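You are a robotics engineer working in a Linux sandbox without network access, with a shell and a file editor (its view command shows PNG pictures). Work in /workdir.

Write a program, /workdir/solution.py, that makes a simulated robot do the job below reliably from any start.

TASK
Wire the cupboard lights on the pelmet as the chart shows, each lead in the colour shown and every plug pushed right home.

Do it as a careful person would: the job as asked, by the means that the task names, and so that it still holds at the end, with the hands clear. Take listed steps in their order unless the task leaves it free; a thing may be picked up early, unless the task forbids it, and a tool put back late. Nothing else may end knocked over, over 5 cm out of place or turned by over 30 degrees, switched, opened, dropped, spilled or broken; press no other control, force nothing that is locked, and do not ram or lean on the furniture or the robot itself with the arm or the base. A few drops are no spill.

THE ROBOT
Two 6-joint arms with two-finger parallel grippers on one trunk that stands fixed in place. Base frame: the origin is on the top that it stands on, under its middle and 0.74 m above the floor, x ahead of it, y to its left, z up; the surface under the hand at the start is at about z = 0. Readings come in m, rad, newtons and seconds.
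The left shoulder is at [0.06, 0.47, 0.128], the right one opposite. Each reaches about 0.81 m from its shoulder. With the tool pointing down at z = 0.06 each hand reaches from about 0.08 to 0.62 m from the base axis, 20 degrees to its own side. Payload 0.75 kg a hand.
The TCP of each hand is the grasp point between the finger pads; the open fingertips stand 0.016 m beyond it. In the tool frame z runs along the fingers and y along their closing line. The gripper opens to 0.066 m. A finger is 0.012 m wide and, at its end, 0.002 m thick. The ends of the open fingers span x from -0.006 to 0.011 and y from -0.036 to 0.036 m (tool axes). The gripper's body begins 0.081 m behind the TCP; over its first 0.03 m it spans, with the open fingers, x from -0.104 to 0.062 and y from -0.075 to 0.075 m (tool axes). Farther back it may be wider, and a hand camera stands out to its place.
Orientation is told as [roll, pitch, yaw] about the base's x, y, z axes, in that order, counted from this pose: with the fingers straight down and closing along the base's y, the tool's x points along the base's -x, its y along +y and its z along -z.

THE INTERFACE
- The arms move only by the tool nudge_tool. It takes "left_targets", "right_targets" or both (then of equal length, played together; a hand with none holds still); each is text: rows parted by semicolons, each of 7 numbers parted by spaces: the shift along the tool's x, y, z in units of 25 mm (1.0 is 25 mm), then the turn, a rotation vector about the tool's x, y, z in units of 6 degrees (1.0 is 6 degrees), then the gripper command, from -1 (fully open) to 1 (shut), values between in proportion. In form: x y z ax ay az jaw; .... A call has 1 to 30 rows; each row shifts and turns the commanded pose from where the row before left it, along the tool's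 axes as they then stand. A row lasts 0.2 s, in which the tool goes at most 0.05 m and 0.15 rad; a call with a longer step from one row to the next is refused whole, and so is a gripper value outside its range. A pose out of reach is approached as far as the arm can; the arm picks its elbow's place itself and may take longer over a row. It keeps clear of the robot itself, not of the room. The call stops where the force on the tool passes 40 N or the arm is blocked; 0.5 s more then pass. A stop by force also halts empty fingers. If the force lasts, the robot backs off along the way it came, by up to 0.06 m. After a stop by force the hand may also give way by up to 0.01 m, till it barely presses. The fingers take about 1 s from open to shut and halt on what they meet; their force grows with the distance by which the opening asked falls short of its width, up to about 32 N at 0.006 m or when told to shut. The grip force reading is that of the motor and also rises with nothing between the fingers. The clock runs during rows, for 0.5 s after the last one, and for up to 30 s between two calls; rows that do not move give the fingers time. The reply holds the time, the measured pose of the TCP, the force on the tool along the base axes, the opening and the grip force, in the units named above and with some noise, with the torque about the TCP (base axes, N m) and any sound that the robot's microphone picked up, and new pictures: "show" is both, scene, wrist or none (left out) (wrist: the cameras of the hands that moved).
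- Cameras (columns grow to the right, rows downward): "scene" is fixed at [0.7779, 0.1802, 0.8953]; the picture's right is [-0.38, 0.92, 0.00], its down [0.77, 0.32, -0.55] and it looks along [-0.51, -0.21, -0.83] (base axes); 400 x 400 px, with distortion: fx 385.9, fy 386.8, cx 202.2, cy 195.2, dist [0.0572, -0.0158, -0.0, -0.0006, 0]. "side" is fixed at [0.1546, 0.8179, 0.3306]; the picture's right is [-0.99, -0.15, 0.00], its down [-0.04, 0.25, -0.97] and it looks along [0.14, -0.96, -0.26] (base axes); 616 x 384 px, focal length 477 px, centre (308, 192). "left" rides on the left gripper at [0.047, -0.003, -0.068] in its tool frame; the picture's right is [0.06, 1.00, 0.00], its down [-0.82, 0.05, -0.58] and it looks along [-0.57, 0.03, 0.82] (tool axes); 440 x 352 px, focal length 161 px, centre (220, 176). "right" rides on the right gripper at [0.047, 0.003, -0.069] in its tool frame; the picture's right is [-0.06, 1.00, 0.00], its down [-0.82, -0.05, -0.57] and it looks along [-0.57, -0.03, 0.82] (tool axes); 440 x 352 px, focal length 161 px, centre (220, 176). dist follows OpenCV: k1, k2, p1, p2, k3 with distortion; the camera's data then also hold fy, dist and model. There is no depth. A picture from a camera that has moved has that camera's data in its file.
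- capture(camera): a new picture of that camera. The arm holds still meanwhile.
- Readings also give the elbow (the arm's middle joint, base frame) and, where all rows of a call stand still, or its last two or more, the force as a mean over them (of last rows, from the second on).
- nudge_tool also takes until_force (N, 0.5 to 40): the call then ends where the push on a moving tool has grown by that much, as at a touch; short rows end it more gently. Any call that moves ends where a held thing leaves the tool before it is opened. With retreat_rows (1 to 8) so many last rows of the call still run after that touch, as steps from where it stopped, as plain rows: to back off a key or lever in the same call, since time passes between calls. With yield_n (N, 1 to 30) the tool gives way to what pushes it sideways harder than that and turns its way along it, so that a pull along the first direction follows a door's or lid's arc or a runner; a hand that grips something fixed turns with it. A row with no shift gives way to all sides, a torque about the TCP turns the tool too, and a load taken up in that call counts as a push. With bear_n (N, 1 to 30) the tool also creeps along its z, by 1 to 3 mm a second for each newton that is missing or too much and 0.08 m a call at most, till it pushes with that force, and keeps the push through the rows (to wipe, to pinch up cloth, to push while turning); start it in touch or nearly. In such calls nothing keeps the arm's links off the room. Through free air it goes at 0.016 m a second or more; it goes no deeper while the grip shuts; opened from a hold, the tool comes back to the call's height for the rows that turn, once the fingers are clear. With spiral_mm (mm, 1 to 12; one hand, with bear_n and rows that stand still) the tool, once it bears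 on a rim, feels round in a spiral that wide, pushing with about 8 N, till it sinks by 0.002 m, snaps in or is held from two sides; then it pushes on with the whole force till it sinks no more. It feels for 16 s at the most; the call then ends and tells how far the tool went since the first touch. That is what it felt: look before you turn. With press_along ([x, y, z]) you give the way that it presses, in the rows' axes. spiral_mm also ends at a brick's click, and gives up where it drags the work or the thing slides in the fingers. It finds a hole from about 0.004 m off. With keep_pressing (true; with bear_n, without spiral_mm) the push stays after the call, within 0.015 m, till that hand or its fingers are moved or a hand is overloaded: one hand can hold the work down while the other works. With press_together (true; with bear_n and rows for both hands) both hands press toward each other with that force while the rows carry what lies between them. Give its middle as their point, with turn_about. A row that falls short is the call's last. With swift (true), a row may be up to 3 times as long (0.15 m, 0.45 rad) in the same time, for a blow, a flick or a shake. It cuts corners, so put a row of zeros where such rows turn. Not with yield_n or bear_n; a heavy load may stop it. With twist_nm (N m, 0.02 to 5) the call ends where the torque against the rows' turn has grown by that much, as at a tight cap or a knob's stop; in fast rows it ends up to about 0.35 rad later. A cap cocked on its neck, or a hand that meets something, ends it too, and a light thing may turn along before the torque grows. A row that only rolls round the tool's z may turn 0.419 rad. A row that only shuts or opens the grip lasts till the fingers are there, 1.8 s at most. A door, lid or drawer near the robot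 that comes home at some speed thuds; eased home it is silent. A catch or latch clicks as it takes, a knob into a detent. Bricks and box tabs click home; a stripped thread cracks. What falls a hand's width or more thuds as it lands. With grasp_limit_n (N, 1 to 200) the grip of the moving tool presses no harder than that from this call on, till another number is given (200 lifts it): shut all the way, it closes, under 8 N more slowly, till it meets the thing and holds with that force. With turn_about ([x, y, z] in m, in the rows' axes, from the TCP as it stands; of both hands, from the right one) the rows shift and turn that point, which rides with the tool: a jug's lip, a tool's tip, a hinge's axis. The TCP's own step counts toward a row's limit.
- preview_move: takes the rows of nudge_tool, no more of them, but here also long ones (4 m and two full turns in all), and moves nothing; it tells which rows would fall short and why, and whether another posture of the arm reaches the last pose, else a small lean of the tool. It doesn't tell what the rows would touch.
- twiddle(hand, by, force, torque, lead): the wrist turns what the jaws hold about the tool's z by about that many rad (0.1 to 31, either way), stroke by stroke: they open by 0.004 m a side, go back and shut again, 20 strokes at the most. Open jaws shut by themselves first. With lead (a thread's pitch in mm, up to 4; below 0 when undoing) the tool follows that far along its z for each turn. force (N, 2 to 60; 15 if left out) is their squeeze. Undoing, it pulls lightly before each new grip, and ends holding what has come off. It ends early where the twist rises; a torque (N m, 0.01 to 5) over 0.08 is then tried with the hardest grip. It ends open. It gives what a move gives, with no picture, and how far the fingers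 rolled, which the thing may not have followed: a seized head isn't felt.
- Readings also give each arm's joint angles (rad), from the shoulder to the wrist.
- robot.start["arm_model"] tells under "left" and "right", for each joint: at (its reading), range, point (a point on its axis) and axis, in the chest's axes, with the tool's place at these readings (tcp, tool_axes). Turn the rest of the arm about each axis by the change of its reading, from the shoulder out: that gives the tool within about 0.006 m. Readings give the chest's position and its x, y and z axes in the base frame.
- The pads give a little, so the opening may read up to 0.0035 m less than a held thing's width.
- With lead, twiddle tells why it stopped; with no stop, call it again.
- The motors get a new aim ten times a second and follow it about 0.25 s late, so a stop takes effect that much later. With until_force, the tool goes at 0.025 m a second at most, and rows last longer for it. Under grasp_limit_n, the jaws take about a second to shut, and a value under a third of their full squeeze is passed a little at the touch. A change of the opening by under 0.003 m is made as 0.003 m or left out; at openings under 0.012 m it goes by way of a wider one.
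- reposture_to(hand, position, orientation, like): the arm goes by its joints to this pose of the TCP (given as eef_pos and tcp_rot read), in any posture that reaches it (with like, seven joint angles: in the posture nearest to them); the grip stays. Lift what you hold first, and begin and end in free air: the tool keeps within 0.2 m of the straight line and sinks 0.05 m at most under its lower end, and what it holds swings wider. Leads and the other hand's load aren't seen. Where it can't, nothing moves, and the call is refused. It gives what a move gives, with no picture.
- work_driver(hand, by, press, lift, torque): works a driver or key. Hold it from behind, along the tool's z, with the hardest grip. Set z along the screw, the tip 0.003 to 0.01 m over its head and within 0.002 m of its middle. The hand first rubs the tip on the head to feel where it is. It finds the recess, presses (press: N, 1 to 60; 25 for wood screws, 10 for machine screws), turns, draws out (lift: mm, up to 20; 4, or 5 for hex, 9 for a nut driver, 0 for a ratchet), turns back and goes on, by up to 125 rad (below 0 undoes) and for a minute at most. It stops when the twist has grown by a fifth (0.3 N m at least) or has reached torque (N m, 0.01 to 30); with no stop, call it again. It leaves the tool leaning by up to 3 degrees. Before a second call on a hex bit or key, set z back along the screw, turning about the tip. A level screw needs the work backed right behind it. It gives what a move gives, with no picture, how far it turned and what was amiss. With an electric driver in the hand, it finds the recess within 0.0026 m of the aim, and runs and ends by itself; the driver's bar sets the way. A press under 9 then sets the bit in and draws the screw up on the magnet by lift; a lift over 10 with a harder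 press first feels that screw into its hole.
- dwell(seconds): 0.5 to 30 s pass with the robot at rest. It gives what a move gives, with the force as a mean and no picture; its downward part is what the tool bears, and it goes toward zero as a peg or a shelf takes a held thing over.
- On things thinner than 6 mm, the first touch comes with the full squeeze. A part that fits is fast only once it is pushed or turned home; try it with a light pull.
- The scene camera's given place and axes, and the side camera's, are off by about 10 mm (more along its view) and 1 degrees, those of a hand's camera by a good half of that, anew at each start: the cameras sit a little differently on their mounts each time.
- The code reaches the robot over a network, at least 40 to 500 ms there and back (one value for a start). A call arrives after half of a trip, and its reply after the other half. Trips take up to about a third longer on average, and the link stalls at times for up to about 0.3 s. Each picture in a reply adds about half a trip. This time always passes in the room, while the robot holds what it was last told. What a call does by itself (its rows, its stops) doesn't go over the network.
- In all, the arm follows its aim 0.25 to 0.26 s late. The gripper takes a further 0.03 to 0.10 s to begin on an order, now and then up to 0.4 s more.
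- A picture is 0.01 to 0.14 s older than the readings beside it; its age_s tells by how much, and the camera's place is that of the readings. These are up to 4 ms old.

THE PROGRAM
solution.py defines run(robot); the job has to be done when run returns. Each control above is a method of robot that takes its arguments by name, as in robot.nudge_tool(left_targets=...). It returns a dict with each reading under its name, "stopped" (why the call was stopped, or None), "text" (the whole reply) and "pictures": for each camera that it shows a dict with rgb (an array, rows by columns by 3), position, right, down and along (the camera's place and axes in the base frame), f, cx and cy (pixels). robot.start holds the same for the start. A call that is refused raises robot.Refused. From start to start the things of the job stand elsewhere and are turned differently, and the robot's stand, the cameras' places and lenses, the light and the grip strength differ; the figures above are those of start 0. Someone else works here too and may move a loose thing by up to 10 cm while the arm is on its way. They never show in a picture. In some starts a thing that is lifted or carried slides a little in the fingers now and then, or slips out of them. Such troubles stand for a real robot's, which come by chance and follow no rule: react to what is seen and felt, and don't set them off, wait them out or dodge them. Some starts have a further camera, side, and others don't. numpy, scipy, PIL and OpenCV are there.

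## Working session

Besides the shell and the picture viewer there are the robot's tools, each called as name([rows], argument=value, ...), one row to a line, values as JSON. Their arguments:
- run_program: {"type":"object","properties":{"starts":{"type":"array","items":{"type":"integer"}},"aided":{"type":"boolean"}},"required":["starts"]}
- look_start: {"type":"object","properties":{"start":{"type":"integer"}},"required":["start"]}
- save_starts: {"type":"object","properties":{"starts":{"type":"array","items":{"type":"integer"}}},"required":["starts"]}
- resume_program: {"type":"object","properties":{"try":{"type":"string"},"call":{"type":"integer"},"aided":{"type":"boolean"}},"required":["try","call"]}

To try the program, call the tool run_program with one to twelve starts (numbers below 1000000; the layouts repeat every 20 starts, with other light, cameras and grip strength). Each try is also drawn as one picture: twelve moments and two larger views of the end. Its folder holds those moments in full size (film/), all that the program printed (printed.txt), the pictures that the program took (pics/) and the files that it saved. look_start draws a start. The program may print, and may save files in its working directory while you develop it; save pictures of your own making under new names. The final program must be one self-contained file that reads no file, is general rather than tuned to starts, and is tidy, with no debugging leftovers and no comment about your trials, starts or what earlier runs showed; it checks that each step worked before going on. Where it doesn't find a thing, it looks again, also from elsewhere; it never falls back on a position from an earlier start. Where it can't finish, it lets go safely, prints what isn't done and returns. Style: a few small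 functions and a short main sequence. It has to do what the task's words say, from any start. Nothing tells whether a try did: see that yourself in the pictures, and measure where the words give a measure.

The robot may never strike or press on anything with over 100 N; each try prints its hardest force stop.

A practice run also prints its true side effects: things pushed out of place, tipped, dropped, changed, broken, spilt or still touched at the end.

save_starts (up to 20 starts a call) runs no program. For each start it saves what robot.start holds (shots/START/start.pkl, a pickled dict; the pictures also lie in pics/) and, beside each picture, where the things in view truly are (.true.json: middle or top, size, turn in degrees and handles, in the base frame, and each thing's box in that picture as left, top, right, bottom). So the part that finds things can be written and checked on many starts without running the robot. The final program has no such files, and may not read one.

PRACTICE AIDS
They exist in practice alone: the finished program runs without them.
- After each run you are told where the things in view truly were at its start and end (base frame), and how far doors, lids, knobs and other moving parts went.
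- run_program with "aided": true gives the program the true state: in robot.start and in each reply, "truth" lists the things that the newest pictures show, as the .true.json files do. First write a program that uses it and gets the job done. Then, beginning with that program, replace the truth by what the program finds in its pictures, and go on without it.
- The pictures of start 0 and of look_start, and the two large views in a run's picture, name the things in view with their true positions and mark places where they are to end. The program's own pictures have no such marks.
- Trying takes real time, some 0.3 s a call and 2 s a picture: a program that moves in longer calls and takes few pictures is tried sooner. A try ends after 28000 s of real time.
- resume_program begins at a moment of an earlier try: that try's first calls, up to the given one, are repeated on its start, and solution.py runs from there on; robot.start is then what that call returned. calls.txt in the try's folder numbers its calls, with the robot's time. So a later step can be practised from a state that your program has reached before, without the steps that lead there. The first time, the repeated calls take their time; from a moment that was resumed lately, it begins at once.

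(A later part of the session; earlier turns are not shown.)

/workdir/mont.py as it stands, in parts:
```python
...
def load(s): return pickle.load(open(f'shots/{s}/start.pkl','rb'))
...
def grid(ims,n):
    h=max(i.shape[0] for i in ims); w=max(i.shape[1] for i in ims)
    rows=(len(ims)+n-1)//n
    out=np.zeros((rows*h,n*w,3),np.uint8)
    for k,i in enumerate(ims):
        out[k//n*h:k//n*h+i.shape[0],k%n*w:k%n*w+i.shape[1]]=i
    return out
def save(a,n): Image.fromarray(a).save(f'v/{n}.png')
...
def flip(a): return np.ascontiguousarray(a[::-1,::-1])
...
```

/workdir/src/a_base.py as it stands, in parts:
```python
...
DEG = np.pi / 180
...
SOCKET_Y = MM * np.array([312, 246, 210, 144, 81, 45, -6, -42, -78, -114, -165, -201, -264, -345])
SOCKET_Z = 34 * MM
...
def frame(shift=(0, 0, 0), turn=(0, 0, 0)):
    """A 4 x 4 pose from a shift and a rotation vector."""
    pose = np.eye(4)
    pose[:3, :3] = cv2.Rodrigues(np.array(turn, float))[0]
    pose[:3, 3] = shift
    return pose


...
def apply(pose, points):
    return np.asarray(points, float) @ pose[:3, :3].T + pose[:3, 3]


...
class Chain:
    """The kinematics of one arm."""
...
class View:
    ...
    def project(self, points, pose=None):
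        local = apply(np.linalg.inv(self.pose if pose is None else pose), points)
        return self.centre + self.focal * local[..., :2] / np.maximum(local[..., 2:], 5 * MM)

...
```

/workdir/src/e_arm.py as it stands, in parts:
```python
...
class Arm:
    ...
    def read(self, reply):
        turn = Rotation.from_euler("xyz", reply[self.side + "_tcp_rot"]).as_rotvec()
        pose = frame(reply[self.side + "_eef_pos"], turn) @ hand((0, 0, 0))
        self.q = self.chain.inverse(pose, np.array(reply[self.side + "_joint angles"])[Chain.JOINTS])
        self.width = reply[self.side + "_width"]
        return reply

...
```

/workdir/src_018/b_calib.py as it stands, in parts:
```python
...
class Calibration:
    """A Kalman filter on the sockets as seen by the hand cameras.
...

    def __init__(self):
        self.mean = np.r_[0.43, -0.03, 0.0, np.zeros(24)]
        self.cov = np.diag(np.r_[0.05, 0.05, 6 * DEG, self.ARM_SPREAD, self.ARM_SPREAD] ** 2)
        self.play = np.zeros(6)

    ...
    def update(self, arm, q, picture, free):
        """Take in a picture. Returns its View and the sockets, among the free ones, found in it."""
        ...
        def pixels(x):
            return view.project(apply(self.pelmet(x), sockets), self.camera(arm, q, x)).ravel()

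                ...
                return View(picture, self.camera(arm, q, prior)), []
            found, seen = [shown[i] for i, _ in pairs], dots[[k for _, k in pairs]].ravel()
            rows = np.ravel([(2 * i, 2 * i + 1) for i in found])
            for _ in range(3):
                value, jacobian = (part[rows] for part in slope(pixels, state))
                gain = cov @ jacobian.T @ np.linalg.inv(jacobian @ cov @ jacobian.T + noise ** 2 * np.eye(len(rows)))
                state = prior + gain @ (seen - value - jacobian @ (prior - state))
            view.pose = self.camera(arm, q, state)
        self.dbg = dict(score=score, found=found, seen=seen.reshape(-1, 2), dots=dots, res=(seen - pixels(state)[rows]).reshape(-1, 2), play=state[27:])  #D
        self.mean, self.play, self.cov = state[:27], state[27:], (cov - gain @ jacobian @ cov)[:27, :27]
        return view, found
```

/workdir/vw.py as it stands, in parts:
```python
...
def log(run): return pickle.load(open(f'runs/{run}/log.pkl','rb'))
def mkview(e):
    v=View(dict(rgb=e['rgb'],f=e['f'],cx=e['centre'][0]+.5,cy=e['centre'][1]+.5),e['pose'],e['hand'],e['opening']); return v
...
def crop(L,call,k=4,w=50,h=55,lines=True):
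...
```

View /workdir/v/a.png

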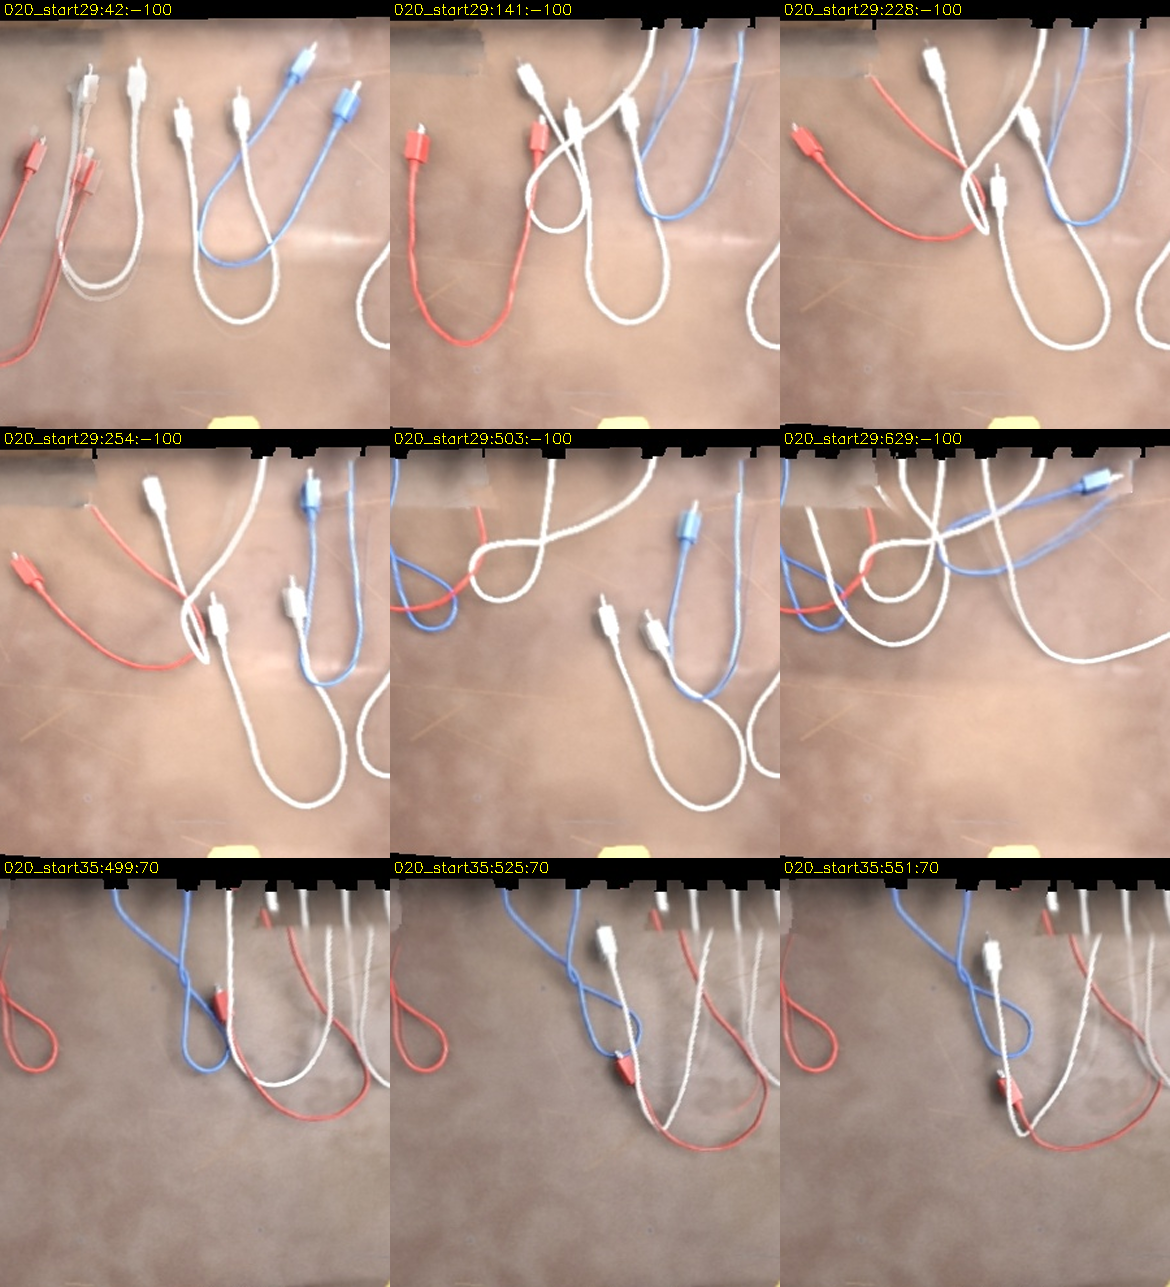

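```bash
cd /workdir && grep -E "^(42|75) white" runs/020_start29/notes.txt | cut -c1-420; python sm.py -b 020_start{39,28} | sed -E 's/\[[0-9]+ stopped in row [0-9] \((left|right) hand\): the arm was blo?\]/[B]/g; s/stopped in row [0-9]+ \((left|right) hand\): the force on th?e?/FORCE/g' | cut -c1-250
```

```text
42 white 69,-126:0.66/0.30 68,-147:0.63/0.31 44,-390:0.61/0.53 334,-337:0.59/0.93 359,-91:0.55/0.82 369,-145:0.55/0.82 401,570:0.52/0.45 404,-44:0.48/0.76 311,-389:0.46/0.89 79,-495:0.38/0.57 [(5.27, {5: 4, 7: 5, 8: 7, 10: 2, 9: 3, 13: 8}), (5.24, {5: 5, 7: 4, 8: 7, 10: 2, 9: 3, 13: 8})]
75 white 402,-44:0.78/0.96 360,-90:0.73/0.95 369,-144:0.69/0.93 395,11:0.65/0.98 334,-337:0.60/0.94 66,-126:0.57/0.31 45,-387:0.53/0.50 401,565:0.51/0.49 65,-147:0.49/0.29 310,-389:0.48/0.91 [(10.97, {5: 1, 7: 2, 8: 0, 10: 3, 9: 4, 13: 9}), (10.58, {5: 1, 7: 2, 8: 3, 10: 0, 9: 4, 13: 9})]
== 020_start39
108 b(333,263,12)>3l0 [111 the plug isn't there]
122 w(295,-26,-24)>7r0 E0.2,3,1 P7:0 E0.6,2,0 P13:9 [B] P23:15! R1.4,-0.4,-0.7
164 w(290,34,-30)>5l0 T1.0 <169 landed [ 0.478 -2.146 5.294]> <171 landed [-0.401 0.394 5.298]> <173 landed [-0.642 0.524 5.331]> [173 something is in the fingers' way] <176 tow [261. 48.] [239. 22.]> <181 landed [ 0.69 -2.252 5.192]> <183 landed [-0
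197 w(316,32,-24)>5l0 <202 landed [ 7.717 -2.775 17.875]> <204 landed [ 6.528 -2.834 17.583]> <206 landed [ 5.215 -2.662 17.699]> [206 something is in the fingers' way] <209 tow [264. 54.] [251. 27.]> <214 landed [-1.044 -4.608 6.986]> <216 landed [-
230 b(329,261,12)>3l0 <238 landed [-0.784 -4.362 2.281]> [242 FORCE] <245 tow [221. 241.] [194. 269.]> [250 FORCE]
295 w(241,-85,24)>8r0 E3.0,0,-1 P13:8 [B] P18:9 [B] P27:15! R1.7,0.1,-1.3
362 w(214,-301,-36)>9r0 c0.51 <365 tow [ 151. -270.] [ 138. -299.]> w1.1
388 w(329,47,12)>5l0 <393 landed [-0.261 -0.415 3.857]> <395 landed [0.163 0.772 3.701]> <397 landed [ 0.003 -0.265 3.855]> [397 something is in the fingers' way] <400 tow [284. 35.] [272. 65.]> <405 landed [ 1.85 -0.436 6.169]> <407 landed [ 0.485 -
486 r(239,281,12)>0l0 [489 the plug isn't there]
500 r(238,281,12)>0l0 [503 the plug isn't there]
514 w(341,59,24)>5l0 [517 the plug isn't there]
528 b(326,269,12)>3l0 H0.75:8,1,1,10° H0.75:1,0,0,-3° E-6.3,-5,-4 P7:-5 H0.74:-0,0,0,-0° E-2.9,-2,-3 P7:-3 H0.73:-0,-0,0,0° E-0.6,-2,-3 P7:-1 H0.70:-1,0,0,1° E-0.3,-1,-1 P7:-1 H0.68:0,-0,0,-1° E0.6,-0,-4 P7:1 H0.74:-1,0,0,1° E-0.2,-1,1 P7:-0 [589 the
606 b(295,301,12)>3l0 H0.72:5,1,0,10° H0.71:1,0,1,-5° E-12.9,-11,-4 P7:-10 H0.69:-2,1,0,3° E-9.6,-8,-3 P7:-11 H0.86:-4,3,-0,6° E-8.5,-7,-1 P7:-10 E-10.5,-8,-1 P7:-11 E-11.0,-9,-2 P7:-11 E-8.9,-8,-3 P7:-9 [666 the plug doesn't go in]
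683 r(269,225,12)>1l0 [686 the plug isn't there]
697 r(271,225,12)>1l0 [700 the plug isn't there]
711 r(235,297,24)>0l0 [714 the plug isn't there]
725 r(271,224,12)>1l0 [728 the plug isn't there]
739 b(348,208,18)>4l0 [742 the plug isn't there]
== 020_start28
369 w(238,-345,-60)>13r0 H1.10:3,-0,-0,2° E3.2,0,-1 P23:14! R1.3,-0.5,-1.1
434 b(285,66,0)>4l0 E2.0,-1,-0 P13:10 [B] P23:15! R1.8,-0.5,-1.3
467 b(290,123,24)>3l0 c0.50 <470 tow [256. 108.] [229. 129.]> w2.4
493 b(297,138,30)>3l0 s0.44 E3.5,0,-1 P13:10 [B] P18:11 [B] P23:12 [B] P27:12 [515 FORCE] P31:12 [516 FORCE] P35:13 E2.0,1,-1 P13:11 [B] P18:12 [B] P23:12 [528 FORCE] P27:12 [529 FORCE] P31:12 [530 FORCE] P35:13 E0.6,-1,-2 P7:1 E2.1,-1,0 P13:10 [B] P
587 b(323,110,18)>3l0 T1.0 c0.58 w13.2 H0.99:2,-0,0,6° E0.8,-2,-1 P7:2 [605 FORCE] P13:16 [606 stopped in row 4 (left hand): the held thing ] P18:22 [B] P23:22 [B] P27:22 [609 FORCE] P31:22 [610 FORCE] P35:22 [614 the plug has slipped out]
626 b(401,95,6)>3l0 T0.8 s0.41 c0.72 <629 tow [357. 94.] [349. 68.]> w1.3
652 b(376,99,24)>3l0 c0.37 <655 tow [343. 87.] [341. 55.]> w2.4
678 b(371,81,0)>3l0 H1.09:0,-1,0,7° E4.5,-0,-1 P18:16! R2.8,-0.5,-1.4
```

```bash
cd /workdir && cat > cal.py <<'E'
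from vw import *
L=log(sys.argv[1]); V=[e for e in L if e['kind']=='view' and e['call']<=int(sys.argv[2])]
for e in V:
    m=e['mean']; s=3 if e['side']=='left' else 15
    print(e['call'],e['side'][0],(m[:2]*1e3).round(),(m[2]/DEG).round(1),(m[s:s+6]/DEG).round(1),(m[s+6:s+9]*1e3).round(1),sorted(map(int,e['found'])))
E
python cal.py 020_start39 30; python - <<'E'
from vw import *
L=log('020_start39'); V=[e for e in L if e['kind']=='view'][:3]; ims=[]
for e in V:
    v=mkview(e); im=np.ascontiguousarray(e['rgb'].copy()); m=e['mean']; P=frame((m[0],m[1],0),(0,0,m[2]))
    for i,u in enumerate(v.project(apply(P,np.c_[np.zeros(14),SOCKET_Y,np.full(14,SOCKET_Z)]))):
        if abs(u).max()<2000: cv2.circle(im,tuple(u.round().astype(int)),5,(0,255,0) if i in e['found'] else (255,0,0),1)
    ims.append(flip(im))
L=log('020_start28'); C=[e['call'] for e in L if e['kind']=='view' and 493<e['call']<545 and e['hand'][2,3]<0.1][:4]
save(np.vstack([grid(ims,3),grid([crop(L,c,3,55,55) for c in C],4)]),'a')
E
```

```text
4 l [385.   5.] 3.0 [ 0.   0.  -0.  -0.1 -0.7  0. ] [ 0.1 -0.4  0.7] [0, 1, 5, 6]
6 l [387.  -6.] -1.6 [-0.1  0.5  0.9 -6.5 -5.2  1.4] [1.1 6.  5.9] [3, 4, 5, 6]
8 l [389.  -4.] 0.0 [ 0.1 -1.1  1.1 -5.4 -4.3  1.4] [ 7.5  2.  11.3] [6, 7, 8, 9]
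10 l [389.  -3.] 0.0 [ 0.1 -1.1  1.1 -5.1 -4.3  1.2] [ 6.2  3.1 12.1] [3]
12 l [386.  -4.] 0.2 [ 0.1 -1.3  1.4 -5.  -4.6  1.3] [6.8 0.3 9.9] [1, 2]
14 l [386.  -5.] 0.0 [ 0.1 -1.3  1.4 -5.  -4.6  1.2] [6.7 0.2 9.9] [5]
16 l [386.  -5.] 0.0 [ 0.1 -1.3  1.4 -5.  -4.6  1.2] [6.7 0.2 9.9] []
18 l [386.  -5.] 0.0 [ 0.1 -1.3  1.4 -5.  -4.6  1.2] [6.7 0.2 9.9] []
20 l [386.  -5.] 0.0 [ 0.1 -1.3  1.4 -5.  -4.6  1.2] [6.7 0.2 9.9] []
22 l [386.  -5.] 0.0 [ 0.1 -1.3  1.4 -5.  -4.6  1.2] [6.7 0.2 9.9] []
24 r [379.  -8.] -0.8 [-0.5  0.1  0.1 -1.4 -0.5  1. ] [-1.1 -2.3  4.3] [6, 7, 8, 9, 10, 11, 12]
26 r [379.  -7.] -0.7 [-0.9  0.2 -0.2 -1.3 -1.2  0.4] [ 0.4 -3.2  2.8] [6, 7, 8, 9, 10, 11, 12, 13]
28 r [378.  -7.] -0.9 [-0.9  0.1 -0.  -1.4 -1.3  0.7] [ 0.9 -2.4  1.9] [4, 5, 6, 7, 8, 9, 10, 11, 12, 13]
30 r [378.  -6.] -1.1 [-0.8  0.3 -0.1 -1.4 -1.2  1. ] [ 0.5 -1.9  1.1] [6, 7, 8, 9, 10, 11, 12]
```

View /workdir/v/a.png

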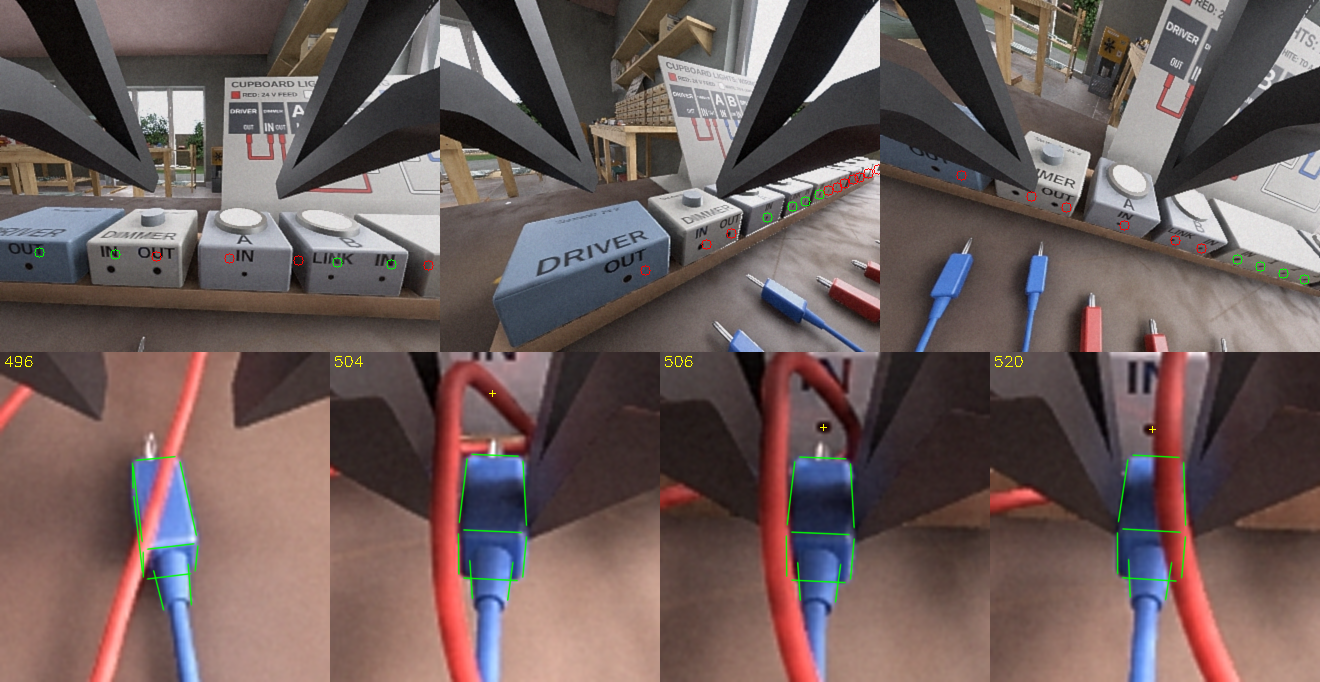

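```bash
cd /workdir && python - <<'E'
p='src/b_calib.py'; t=open(p).read()
t=t.replace('''    def __init__(self):
        self.mean = np.r_[0.43, -0.03, 0.0, np.zeros(24)]
        self.cov = np.diag(np.r_[0.05, 0.05, 6 * DEG,''','''    def __init__(self, distance=0.43):
        self.mean, self.score = np.r_[distance, -0.03, 0.0, np.zeros(24)], 0
        self.cov = np.diag(np.r_[0.025, 0.05, 6 * DEG,''')
t=t.replace('''        self.dbg = dict(score=score, found=found, seen=seen.reshape(-1, 2), dots=dots, res=(seen - pixels(state)[rows]).reshape(-1, 2), play=state[27:])  #D
''','''        self.score += score
''')
open(p,'w').write(t)
E
cat > cal_t.py <<'E'
from vw import *
import types,time
S=pickle.load(open('shots/0/start.pkl','rb')); C={s:Chain(S,s) for s in ('left','right')}
def shots(L):
    out=[]
    for e in [e for e in L if e['kind']=='view' and e['call']<=42 and e['hand'][2,3]<0.16]:
        slot=3 if e['side']=='left' else 15; own=e['mean'][slot:slot+12]; ch=C[e['side']]
        mount=np.linalg.inv(e['hand']@frame(own[6:9],own[9:]))@e['pose']
        out.append((types.SimpleNamespace(slot=slot,chain=ch,mount=mount),e['q'],dict(rgb=e['rgb'],f=e['f'],cx=e['centre'][0]+.5,cy=e['centre'][1]+.5)))
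    return out
for run in sys.argv[1:]:
    sh=shots(log(run)); o=run; t=time.time()
    for x in (0.36,0.40,0.44,0.48):
        c=Calibration(x); n=[len(c.update(*s,range(14))[1]) for s in sh]
        o+=' | %.0f,%.0f s%.0f n%d+%d'%(c.mean[0]*1e3,c.mean[1]*1e3,c.score,sum(n[:6]),sum(n[6:]))
    print(o,'%.0fs'%(time.time()-t))
E
python cal_t.py 020_start{39,21,25,29,32,35,38,28} 018_start{1,2,5,13}
```

```text
020_start39 | 364,4 s554 n42+47 | 364,4 s553 n42+47 | 409,48 s19 n10+8 | 480,-30 s0 n0+0 7s
020_start21 | 368,3 s556 n44+46 | 368,3 s554 n44+46 | 377,-5 s278 n0+46 | 473,-99 s0 n3+0 7s
020_start25 | 366,4 s535 n41+46 | 366,4 s534 n41+46 | 367,4 s531 n41+46 | 442,-62 s10 n0+9 7s
020_start29 | 465,3 s552 n44+44 | 466,4 s560 n44+44 | 466,4 s564 n44+44 | 466,4 s565 n44+44 7s
020_start32 | 417,3 s597 n45+47 | 417,3 s599 n45+47 | 418,3 s599 n45+47 | 418,3 s596 n45+47 7s
020_start35 | 464,-2 s534 n42+43 | 464,-2 s540 n42+43 | 464,-2 s543 n42+43 | 465,-2 s543 n42+43 7s
020_start38 | 461,-0 s579 n45+45 | 461,0 s578 n45+44 | 462,0 s587 n45+45 | 462,0 s587 n45+45 7s
020_start28 | 419,-46 s574 n41+49 | 419,-46 s577 n41+49 | 419,-46 s577 n41+49 | 419,-46 s574 n41+49 7s
018_start1 | 368,1 s542 n43+46 | 368,1 s541 n43+46 | 440,-30 s0 n0+0 | 480,-30 s0 n0+0 6s
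018_start2 | 463,53 s247 n0+41 | 470,48 s540 n47+41 | 471,48 s544 n47+41 | 471,48 s545 n47+41 7s
018_start5 | 366,4 s544 n43+46 | 366,4 s543 n43+46 | 366,4 s537 n43+46 | 480,-30 s0 n0+0 6s
018_start13 | 461,-1 s588 n44+47 | 461,-1 s593 n44+47 | 461,-1 s596 n44+47 | 462,-1 s596 n44+47 6s
```

```bash
cd /workdir && ls && wc -l src/*.py && cat src/a_base.py src/b_calib.py
```

```text
an1.py
an2.py
ba.py
build.py
cal.py
cal012.pkl
cal_t.py
ent.py
explib.py
hov.pkl
hov.py
kin.py
lag.py
mont.py
mp.py
off.py
pf.py
pics
plan_t.py
runs
sag.pkl
sag.py
sag2.py
shots
sm.py
solution.py
src
src_018
start0
t.py
tr.py
v
vw.py
  155 src/a_base.py
  100 src/b_calib.py
  118 src/c_map.py
   42 src/d_fit.py
  153 src/e_arm.py
   86 src/f_plan.py
  257 src/g_job.py
   73 src/z_dev.py
  984 total
import contextlib
import itertools

import cv2
import numpy as np
from scipy import ndimage, optimize
from scipy.spatial.transform import Rotation

MM = 0.001
DEG = np.pi / 180

# Sockets along the pelmet from its middle (left is positive) and their height over the table.
SOCKET_Y = MM * np.array([312, 246, 210, 144, 81, 45, -6, -42, -78, -114, -165, -201, -264, -345])
SOCKET_Z = 34 * MM
# The chart: colour and the two sockets of each lead, the sockets counted from the left.
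CHART = [("red", 0, 1), ("blue", 3, 4), ("red", 2, 6), ("white", 5, 7), ("white", 8, 10), ("blue", 11, 12),
         ("white", 9, 13)]
COLOUR = {socket: colour for colour, *pair in CHART for socket in pair}
PARTNER = {socket: sum(pair) - socket for _, *pair in CHART for socket in pair}

# A plug's frame is in the middle of its body, with x along the pin.
BODY = MM * np.array([13, 6.5, 6.5])
PIN = {"red": 10 * MM, "blue": 14 * MM, "white": 14 * MM}
TAIL = 23 * MM
CABLE = 0.385

# Corners of a shape round a finger, in the tool frame with y from the pad.
FINGER = MM * np.array([[10, -1.5, 17], [-3, -1.5, 17], [-45, -1.5, -70], [-45, 50, -70], [35, 50, -60],
                        [25, 45, -25]])


def frame(shift=(0, 0, 0), turn=(0, 0, 0)):
    """A 4 x 4 pose from a shift and a rotation vector."""
    pose = np.eye(4)
    pose[:3, :3] = cv2.Rodrigues(np.array(turn, float))[0]
    pose[:3, 3] = shift
    return pose


def hand(place, yaw=0.0, pitch=0.0, roll=0.0):
    """A tool pose; the pitch leans the fingers forward from straight down."""
    return frame(place, (0, 0, yaw)) @ frame(turn=(roll, 0, 0)) @ frame(turn=(0, np.pi - pitch, 0))


def raised(pose, height):
    return frame((0, 0, height)) @ pose


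def turn_of(pose):
    return Rotation.from_matrix(pose[:3, :3]).as_rotvec()


def apply(pose, points):
    return np.asarray(points, float) @ pose[:3, :3].T + pose[:3, 3]


def sample(image, places):
    """Values of an image at (column, row) places, interpolated; NaN outside."""
    flat = np.reshape(places, (-1, 2)).astype(np.float32)
    padded = np.resize(flat, (len(flat) // 1024 + 1, 1024, 2))
    values = cv2.remap(image, padded, None, cv2.INTER_LINEAR, borderValue=[np.nan] * 3)
    values = values.reshape(-1, *image.shape[2:])[:len(flat)]
    return values.reshape(np.shape(places)[:-1] + image.shape[2:])


def peaks(score, size, least):
    """Index rows of the local maxima of an array, the highest first."""
    found = np.argwhere((score == ndimage.maximum_filter(score, size)) & (score > least))
    return found[np.argsort(-score[tuple(found.T)])]


def slope(function, x, step=1e-5):
    """Value and Jacobian of a vector function."""
    value = function(x)
    return value, np.array([(function(x + d) - value) / step for d in step * np.eye(len(x))]).T


def lying(spot):
    """The pose of a plug on the table at (x, y, heading)."""
    return frame((spot[0], spot[1], BODY[2]), (0, 0, spot[2]))


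def seat(pelmet, socket, roll=0.0):
    """The pose of a plug that is home in a socket."""
    return pelmet @ frame((-BODY[0], SOCKET_Y[socket], SOCKET_Z), (roll, 0, 0))


# The hand on a plug, in the plug's frame, and the jaws' opening before and after.
GRIP = hand((-2.5 * MM, 0, 15.5 * MM), pitch=20 * DEG)
AJAR = 27 * MM


class Chain:
    """The kinematics of one arm."""
    JOINTS = [0, 1, 3, 4, 5, 6]

    def __init__(self, start, side):
        model, chest = start["arm_model"][side], np.array(start["chest position"])
        self.home = np.array(model["at"])[self.JOINTS]
        self.limits = np.array(model["range"])[self.JOINTS]
        self.points = np.array(model["point"])[self.JOINTS] + chest
        self.axes = np.array(model["axis"])[self.JOINTS]
        self.axes /= np.linalg.norm(self.axes, axis=1, keepdims=True)
        axes = Rotation.from_matrix(np.array(model["tool_axes"]).T)
        self.tool = frame(model["tcp"] + chest, axes.as_rotvec())

    def forward(self, q):
        """The tool's pose and its Jacobian (shift, turn) at joint angles q."""
        pose, points, axes = np.eye(4), [], []
        for point, axis, angle in zip(self.points, self.axes, q - self.home):
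            points.append(apply(pose, point))
            axes.append(pose[:3, :3] @ axis)
            link = frame(point, axis * angle)
            link[:3, 3] -= link[:3, :3] @ point
            pose = pose @ link
        pose = pose @ self.tool
        return pose, np.vstack([np.cross(axes, pose[:3, 3] - points).T, np.transpose(axes)])

    def pose(self, q):
        return self.forward(q)[0]

    def inverse(self, goal, q):
        """Joint angles near q that give the pose, or None."""
        for _ in range(40):
            pose, jacobian = self.forward(q)
            error = np.r_[goal[:3, 3] - pose[:3, 3], turn_of(goal @ np.linalg.inv(pose))]
            if abs(error).max() < 1e-5:
                return q
            step = np.linalg.solve(jacobian.T @ jacobian + 1e-5 * np.eye(6), jacobian.T @ error)
            q = q + step * min(1, 0.4 / abs(step).max())
        return None


class View:
    """A hand camera's picture, with the camera's pose in the base frame."""

    def __init__(self, picture, pose, hand=None, opening=0.066):
        self.rgb = picture["rgb"].astype(np.float32)
        self.focal, self.centre = picture["f"], np.array([picture["cx"], picture["cy"]]) - 0.5
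        self.pose, self.hand, self.opening, self.worth = pose, hand, opening, 1.0

    def project(self, points, pose=None):
        local = apply(np.linalg.inv(self.pose if pose is None else pose), points)
        return self.centre + self.focal * local[..., :2] / np.maximum(local[..., 2:], 5 * MM)

    def colours(self, points):
        return sample(self.rgb, self.project(points))

    def clear(self, shapes):
        """An image that is 1 where the fingers and these convex shapes leave the view free."""
        fingers = [apply(self.hand, (FINGER + [0, self.opening / 2, 0]) * [1, side, 1]) for side in (1, -1)]
        free = np.ones(self.rgb.shape[:2], np.float32)
        for corners in fingers + shapes:
            cv2.fillConvexPoly(free, cv2.convexHull(self.project(corners).astype(np.int32)), 0)
        return free


def dark_dots(view, pelmet, margin):
    """Pixel places and contrasts of the round dark spots near the row of sockets."""
    cell = 0.6 * MM
    ys, zs = np.arange(-0.47, 0.47, cell), np.arange(-margin, margin, cell) + SOCKET_Z
    face = np.stack(np.broadcast_arrays(0.0, ys[None], zs[:, None]), -1)
    light = np.log(np.nan_to_num(view.colours(apply(pelmet, face)).mean(-1)) + 15)
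    light = cv2.GaussianBlur(light, (0, 0), 1.6)
    ring = [np.roll(light, (round(8 * np.sin(a)), round(9 * np.cos(a))), (0, 1))
            for a in np.arange(16) * np.pi / 8]
    contrast = np.min(ring, 0) - light
    spot = cv2.GaussianBlur(light, (0, 0), 4) - cv2.GaussianBlur(light, (0, 0), 1.5)
    places, contrasts = [], []
    for row, column in peaks(spot[9:-9, 9:-9], 9, 0.01) + 9:
        if contrast[row, column] > max(0.05, 0.7 * np.std([r[row, column] for r in ring])):
            patch = spot[row - 4:row + 5, column - 4:column + 5]
            down, across = np.subtract(ndimage.center_of_mass(np.maximum(patch - 0.5 * patch[4, 4], 0)), 4)
            places.append(face[row, column] + cell * np.array([0, across, down]))
            contrasts.append(contrast[row, column])
    return view.project(apply(pelmet, np.reshape(places, (-1, 3)))), np.array(contrasts)


def match_dots(expected, covariance, dots, contrasts):
    """Beam search for the likeliest pairs (expected point, dot); returns its score and pairs."""
    beam = [(0.0, expected.ravel(), covariance, [])]
    for i in range(len(expected)):
        rows, grown = slice(2 * i, 2 * i + 2), []
        for score, mean, cov, pairs in beam:
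            grown.append((score, mean, cov, pairs))
            inverse, offsets = np.linalg.inv(cov[rows, rows]), dots - mean[rows]
            distances = np.sum(offsets @ inverse * offsets, 1)
            gain = cov[:, rows] @ inverse
            rest = cov - gain @ cov[rows]
            worth = np.log(400 * np.minimum(contrasts, 0.4) * np.linalg.det(inverse) ** 0.5) - distances / 2
            for k in np.flatnonzero(distances < 14):
                grown.append((score + worth[k], mean + gain @ offsets[k], rest, pairs + [(i, k)]))
        beam = sorted(grown, key=lambda entry: -entry[0])[:400]
    return beam[0][0], beam[0][3]


class Calibration:
    """A Kalman filter on the sockets as seen by the hand cameras.

    Its state is the pelmet's x, y and yaw and, for each arm, six joint offsets and the camera's
    shift and turn on its mount. Each picture also gets a little joint play of its own.
    """
    ARM_SPREAD = np.r_[np.array([0.7, 0.7, 0.7, 2.5, 2.5, 3.5]) * DEG, [5 * MM] * 3, [0.8 * DEG] * 3]
    PLAY = np.array([0.08, 0.08, 0.08, 0.15, 0.15, 0.15]) * DEG

    def __init__(self, distance=0.43):
        self.mean, self.score = np.r_[distance, -0.03, 0.0, np.zeros(24)], 0
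        self.cov = np.diag(np.r_[0.025, 0.05, 6 * DEG, self.ARM_SPREAD, self.ARM_SPREAD] ** 2)
        self.play = np.zeros(6)

    def pelmet(self, state=None):
        """The frame at the foot of the sockets' face, x into the boxes."""
        x, y, yaw = (self.mean if state is None else state)[:3]
        return frame((x, y, 0), (0, 0, yaw))

    def camera(self, arm, q, state):
        own = state[arm.slot:arm.slot + 12]
        return arm.chain.pose(q + own[:6] + state[27:]) @ frame(own[6:9], own[9:]) @ arm.mount

    def update(self, arm, q, picture, free):
        """Take in a picture. Returns its View and the sockets, among the free ones, found in it."""
        prior, cov = np.r_[self.mean, np.zeros(6)], np.diag(np.r_[np.zeros(27), self.PLAY ** 2])
        cov[:27, :27] = self.cov
        view, state = View(picture, self.camera(arm, q, prior)), prior
        self.play = np.zeros(6)
        sockets = np.c_[np.zeros(14), SOCKET_Y, np.full(14, SOCKET_Z)]

        def pixels(x):
            return view.project(apply(self.pelmet(x), sockets), self.camera(arm, q, x)).ravel()

        for noise in (1.0, 0.2):
            value, jacobian = slope(pixels, state)
            expected = (value + jacobian @ (prior - state)).reshape(14, 2)
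            spread = jacobian @ cov @ jacobian.T + noise ** 2 * np.eye(28)
            near = np.linalg.norm(apply(self.pelmet(state), sockets) - view.pose[:3, 3], axis=1)
            inside = np.all(abs(value.reshape(14, 2) - view.centre) < view.centre + 20, axis=1)
            shown = [i for i in np.argsort(near) if i in free and inside[i] and near[i] < 0.38]
            if not shown:
                return view, []
            rows = np.ravel([(2 * i, 2 * i + 1) for i in shown])
            margin = 12 * MM + 6 * spread[rows[1], rows[1]] ** 0.5 * near[shown[0]] / view.focal
            dots, contrasts = dark_dots(view, self.pelmet(state), min(margin, 0.07))
            score, pairs = match_dots(expected[shown], spread[np.ix_(rows, rows)], dots, contrasts)
            if not pairs:
                return View(picture, self.camera(arm, q, prior)), []
            found, seen = [shown[i] for i, _ in pairs], dots[[k for _, k in pairs]].ravel()
            rows = np.ravel([(2 * i, 2 * i + 1) for i in found])
            for _ in range(3):
                value, jacobian = (part[rows] for part in slope(pixels, state))
                gain = cov @ jacobian.T @ np.linalg.inv(jacobian @ cov @ jacobian.T + noise ** 2 * np.eye(len(rows)))
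                state = prior + gain @ (seen - value - jacobian @ (prior - state))
            view.pose = self.camera(arm, q, state)
        self.score += score
        self.mean, self.play, self.cov = state[:27], state[27:], (cov - gain @ jacobian @ cov)[:27, :27]
        return view, found
```

```bash
cd /workdir && cat src/c_map.py src/d_fit.py
```

```text
def tints(change):
    """How red, blue and white a change of log colour is."""
    r, g, b = np.moveaxis(change, -1, 0)
    red, blue = r - (g + b) / 2, b - r
    white = np.minimum(r, g) - 1.5 * np.maximum(red, 0) - 1.5 * np.maximum(blue - 0.3, 0)
    blue = blue - 0.6 * np.clip(r, 0, 1) - 0.6 * np.maximum(b - g - 0.6, 0)
    return {"red": np.tanh(1.2 * red), "blue": np.tanh(0.9 * blue), "white": np.tanh(2.2 * white)}


def direction(angle):
    return np.stack([np.cos(angle), np.sin(angle)], -1)


class TableMap:
    """The table in front of the pelmet from above: for each colour, where it stands out.

    A spot on it is a row that begins with x, y and a heading.
    """
    CELL = 1.25 * MM
    CORNER = np.array([0.0, -0.62])
    LEVEL = 5 * MM

    def __init__(self, views, pelmet, plugged):
        corners = (BODY + 2 * MM) * list(itertools.product((-1, 1), repeat=3))
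        shapes = [apply(seat(pelmet, socket), corners) for socket in plugged]
        xs, ys = np.arange(0, 0.53, self.CELL), np.arange(0, 1.24, self.CELL)
        self.places = np.stack(np.broadcast_arrays(xs[None], ys[:, None]), -1) + self.CORNER
        points = np.dstack([self.places, np.full(self.places.shape[:2], self.LEVEL)])
        before = apply(np.linalg.inv(pelmet), points)[..., 0] < -6 * MM
        total, weights = 0, 1e-9
        self.rgb = 0  #D
        for view in views:
            pixels = view.project(points)
            seen = (sample(view.clear(shapes), pixels) > 0.99) & before
            light = np.log(np.nan_to_num(sample(view.rgb, pixels)) + 8)
            light = light[tuple(ndimage.distance_transform_edt(~seen, return_distances=False, return_indices=True))]
            coarse = cv2.medianBlur(cv2.convertScaleAbs(light[::2, ::2], alpha=45), 23)
            ground = cv2.GaussianBlur(cv2.resize(coarse, light.shape[1::-1]) / 45, (0, 0), 4)
            weight = np.minimum(ndimage.distance_transform_edt(seen) / 12, 1) ** 2
            weight *= (0.25 / np.linalg.norm(points - view.pose[:3, 3], axis=-1)) ** 10
            weight *= view.worth / np.exp(4 * (ground.mean(-1) - np.median(np.log(view.rgb + 8))))
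            total, weights = total + weight[..., None] * (light - ground), weights + weight
            self.rgb = self.rgb + weight[..., None] * np.exp(light)  #D
        self.rgb = self.rgb / weights[..., None]  #D
        self.seen = np.float32(weights > 1e-5)
        self.tint = {name: cv2.GaussianBlur(np.float32(tint) * self.seen, (0, 0), 0.8).clip(0)
                     for name, tint in tints(total / weights[..., None]).items()}
        self.clutter = np.max([*self.tint.values()], 0)

    def probe(self, image, spots, alongs=(0,), acrosses=(0,)):
        """Values (spot, across, along) of an image on a grid, given in mm, that lies at each spot."""
        spots = np.atleast_2d(spots)[:, None, None]
        offsets = np.reshape(alongs, (-1, 1)) * direction(spots[..., 2])
        offsets = offsets + np.reshape(acrosses, (-1, 1, 1)) * direction(spots[..., 2] + np.pi / 2)
        return np.nan_to_num(sample(image, (spots[..., :2] + MM * offsets - self.CORNER) / self.CELL))

    def plugs(self, colour, headings=np.arange(-180, 180, 6) * DEG):
        """The likely plugs of a colour, as spots with a score, the best first."""
        tint = self.tint[colour]
        centres = self.places[cv2.GaussianBlur(tint, (0, 0), 3) > 0.15]
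        best = np.c_[centres, np.zeros((len(centres), 2))]
        for angle in headings:
            spots = np.c_[centres, np.full(len(centres), angle)]
            own, body = (self.probe(image, spots, [-9, -3, 3, 9], [-4.2, 4.2]) for image in (tint, self.clutter))
            least = (0.75 * body + 0.25 * own).min((1, 2))
            tail = self.probe(tint, spots, [-19, -24, -30, -36]).mean((1, 2))
            ahead = self.probe(tint, spots, [33, 39]).min((1, 2))
            score = 0.5 * least + 0.4 * own.mean((1, 2)) + 0.4 * np.minimum(tail, least) - 0.25 * ahead
            for grid in (([-8, 0, 8], [-13, 13]), ([20, 25], [-5, 5]), ([-22, -28], [-7.5, 7.5])):
                beside = self.probe(tint, spots, *grid).mean(2)
                score -= 0.3 * beside.min(1) + 0.15 * beside.mean(1)
            score /= 0.5 + 0.5 * own.max((1, 2))
            best = np.where(np.c_[score > best[:, 3]], np.c_[spots, score], best)
        found = []
        for plug in sorted(best[best[:, 3] > 0.2], key=lambda plug: -plug[3]):
            if all(np.linalg.norm(plug[:2] - other[:2]) > 17 * MM for other in found):
                found.append(plug)
        return found[:10]

    def crowding(self, plug):
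        """How clearly something else lies across a plug or where the fingers come down beside it."""
        sides = self.probe(self.clutter, plug, np.arange(-14, 22, 2), [-17, -14, -11.5, 11.5, 14, 17])
        return np.sort(sides, None)[-3]

    def room(self, near):
        """A spot close to a place, and no farther forward, where a plug can lie with room for the fingers."""
        clutter = cv2.blur(np.maximum(self.clutter, 1 - self.seen).clip(0.15), (50, 34))
        cost = clutter + 10 * np.sum((self.places - near) ** 2, -1) + (self.places[..., 0] > near[0])
        return np.r_[self.places.reshape(-1, 2)[cost.argmin()], 0]

    def follow(self, colour, plug):
        """Follow the cable from a plug. Returns its likeliest trail and where it may end, as spots with a merit."""
        step, turns = 4 * MM, np.arange(-16, 17, 4) * DEG
        trails = np.array([[[*(plug[:2] - TAIL * direction(plug[2])), plug[2] + turn, 0]] for turn in turns])
        ends = []
        for count in range(1, round(CABLE / step) + 10):
            parents, bend = np.repeat(np.arange(len(trails)), len(turns)), np.tile(turns, len(trails))
            beam = trails[parents, -1]
            beam[:, 2] += bend
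            beam[:, :2] -= step * direction(beam[:, 2])
            right, middle, left = self.probe(self.tint[colour], beam, [0], [-6, 0, 6])[..., 0].T
            unseen = 1 - self.probe(self.seen, beam).ravel()
            beam[:, 3] += np.tanh(5 * (middle - np.minimum(left, right))) + 0.3 * unseen - 6 * bend ** 2
            order = np.argsort(-beam[:, 3])
            cells = np.round(beam[order, :3] / [2.5 * MM, 2.5 * MM, 10 * DEG]) @ [1e6, 1e3, 1]
            kept = order[np.sort(np.unique(cells, return_index=True)[1])[:700]]
            trails = np.concatenate([trails[parents[kept]], beam[kept, None]], 1)
            if count * step > CABLE - 0.04:
                ends.append(np.c_[beam[kept, :3], beam[kept, 3] / count - 0.3 * ((count * step - CABLE) / 0.04) ** 2])
        return trails[0], np.vstack(ends)


def link(ends, plug, slack):
    """How well a followed cable arrives at a plug, from 0 to about 1."""
    off = np.linalg.norm(ends[:, :2] - plug[:2] + TAIL * direction(plug[2]), axis=1)
    return max(0, np.max(ends[:, 3] - 0.2 * (off / slack) ** 2 - (1 + np.cos(ends[:, 2] - plug[2]))))


def plug_edges(pose, eye):
    """End points (n, 2, 3), in the plug's frame, of its edges that are seen from the eye."""
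    eye = apply(np.linalg.inv(pose), eye)
    edges = []
    for along, a, b in ((0, 1, 2), (1, 0, 2), (2, 0, 1)):
        for sa, sb in ((1, 1), (1, -1), (-1, 1), (-1, -1)):
            if sa * eye[a] > BODY[a] or sb * eye[b] > BODY[b]:
                ends = np.zeros((2, 3))
                ends[:, along], ends[:, a], ends[:, b] = (-0.85, 0.85), sa, sb
                edges.append(ends * (BODY - 0.3 * MM))
    aside = np.cross([1, 0, 0], eye)
    aside /= np.linalg.norm(aside)
    for side in (aside, -aside):
        edges.append([[-14 * MM, 0, 0] + 4 * MM * side, [-TAIL, 0, 0] + 3 * MM * side])
    return np.array(edges)


def fit_plug(view, pose, spread):
    """Shift and turn a plug's pose, within the six spreads, till its edges lie on the picture's.

    Returns the pose and the edges' mean strength.
    """
    light = cv2.GaussianBlur(np.sqrt(view.rgb), (0, 0), 0.7)
    gradient = [cv2.Sobel(light, cv2.CV_32F, *order, scale=1 / 8) for order in ((1, 0), (0, 1))]
    edges = plug_edges(pose, view.pose[:3, 3])
    points = edges[:, :1] + np.linspace(0, 1, 8)[:, None] * (edges[:, 1:] - edges[:, :1])
    random, mean, scatter = np.random.default_rng(0), np.zeros(6), np.diag(np.square(spread))
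    for count in (4000, 1500, 800, 500, 500, 500):
        pixels, jacobian = slope(lambda x: view.project(apply(pose @ frame(x[:3], x[3:]), points)).ravel(), mean)
        tries = random.multivariate_normal(mean, scatter, count)
        places = (pixels + (tries - mean) @ jacobian.T).reshape(count, len(edges), 8, 2)
        run = places[:, :, -1] - places[:, :, 0]
        across = [np.nan_to_num(sample(part, places)).mean(2) for part in gradient]
        strength = np.linalg.norm(across[0] * run[..., 1:] - across[1] * run[..., :1], axis=-1)
        length = np.linalg.norm(run, axis=-1)
        strength = np.sqrt(strength * length).sum(1) / length.sum(1)
        merit = np.log(strength + 1e-6) - 0.012 * np.sum(np.square(tries / spread), 1)
        best = np.argsort(-merit)[:40]
        mean, scatter = tries[best].mean(0), 1.5 * np.cov(tries[best].T)
    return pose @ frame(mean[:3], mean[3:]), strength[best[0]]
```

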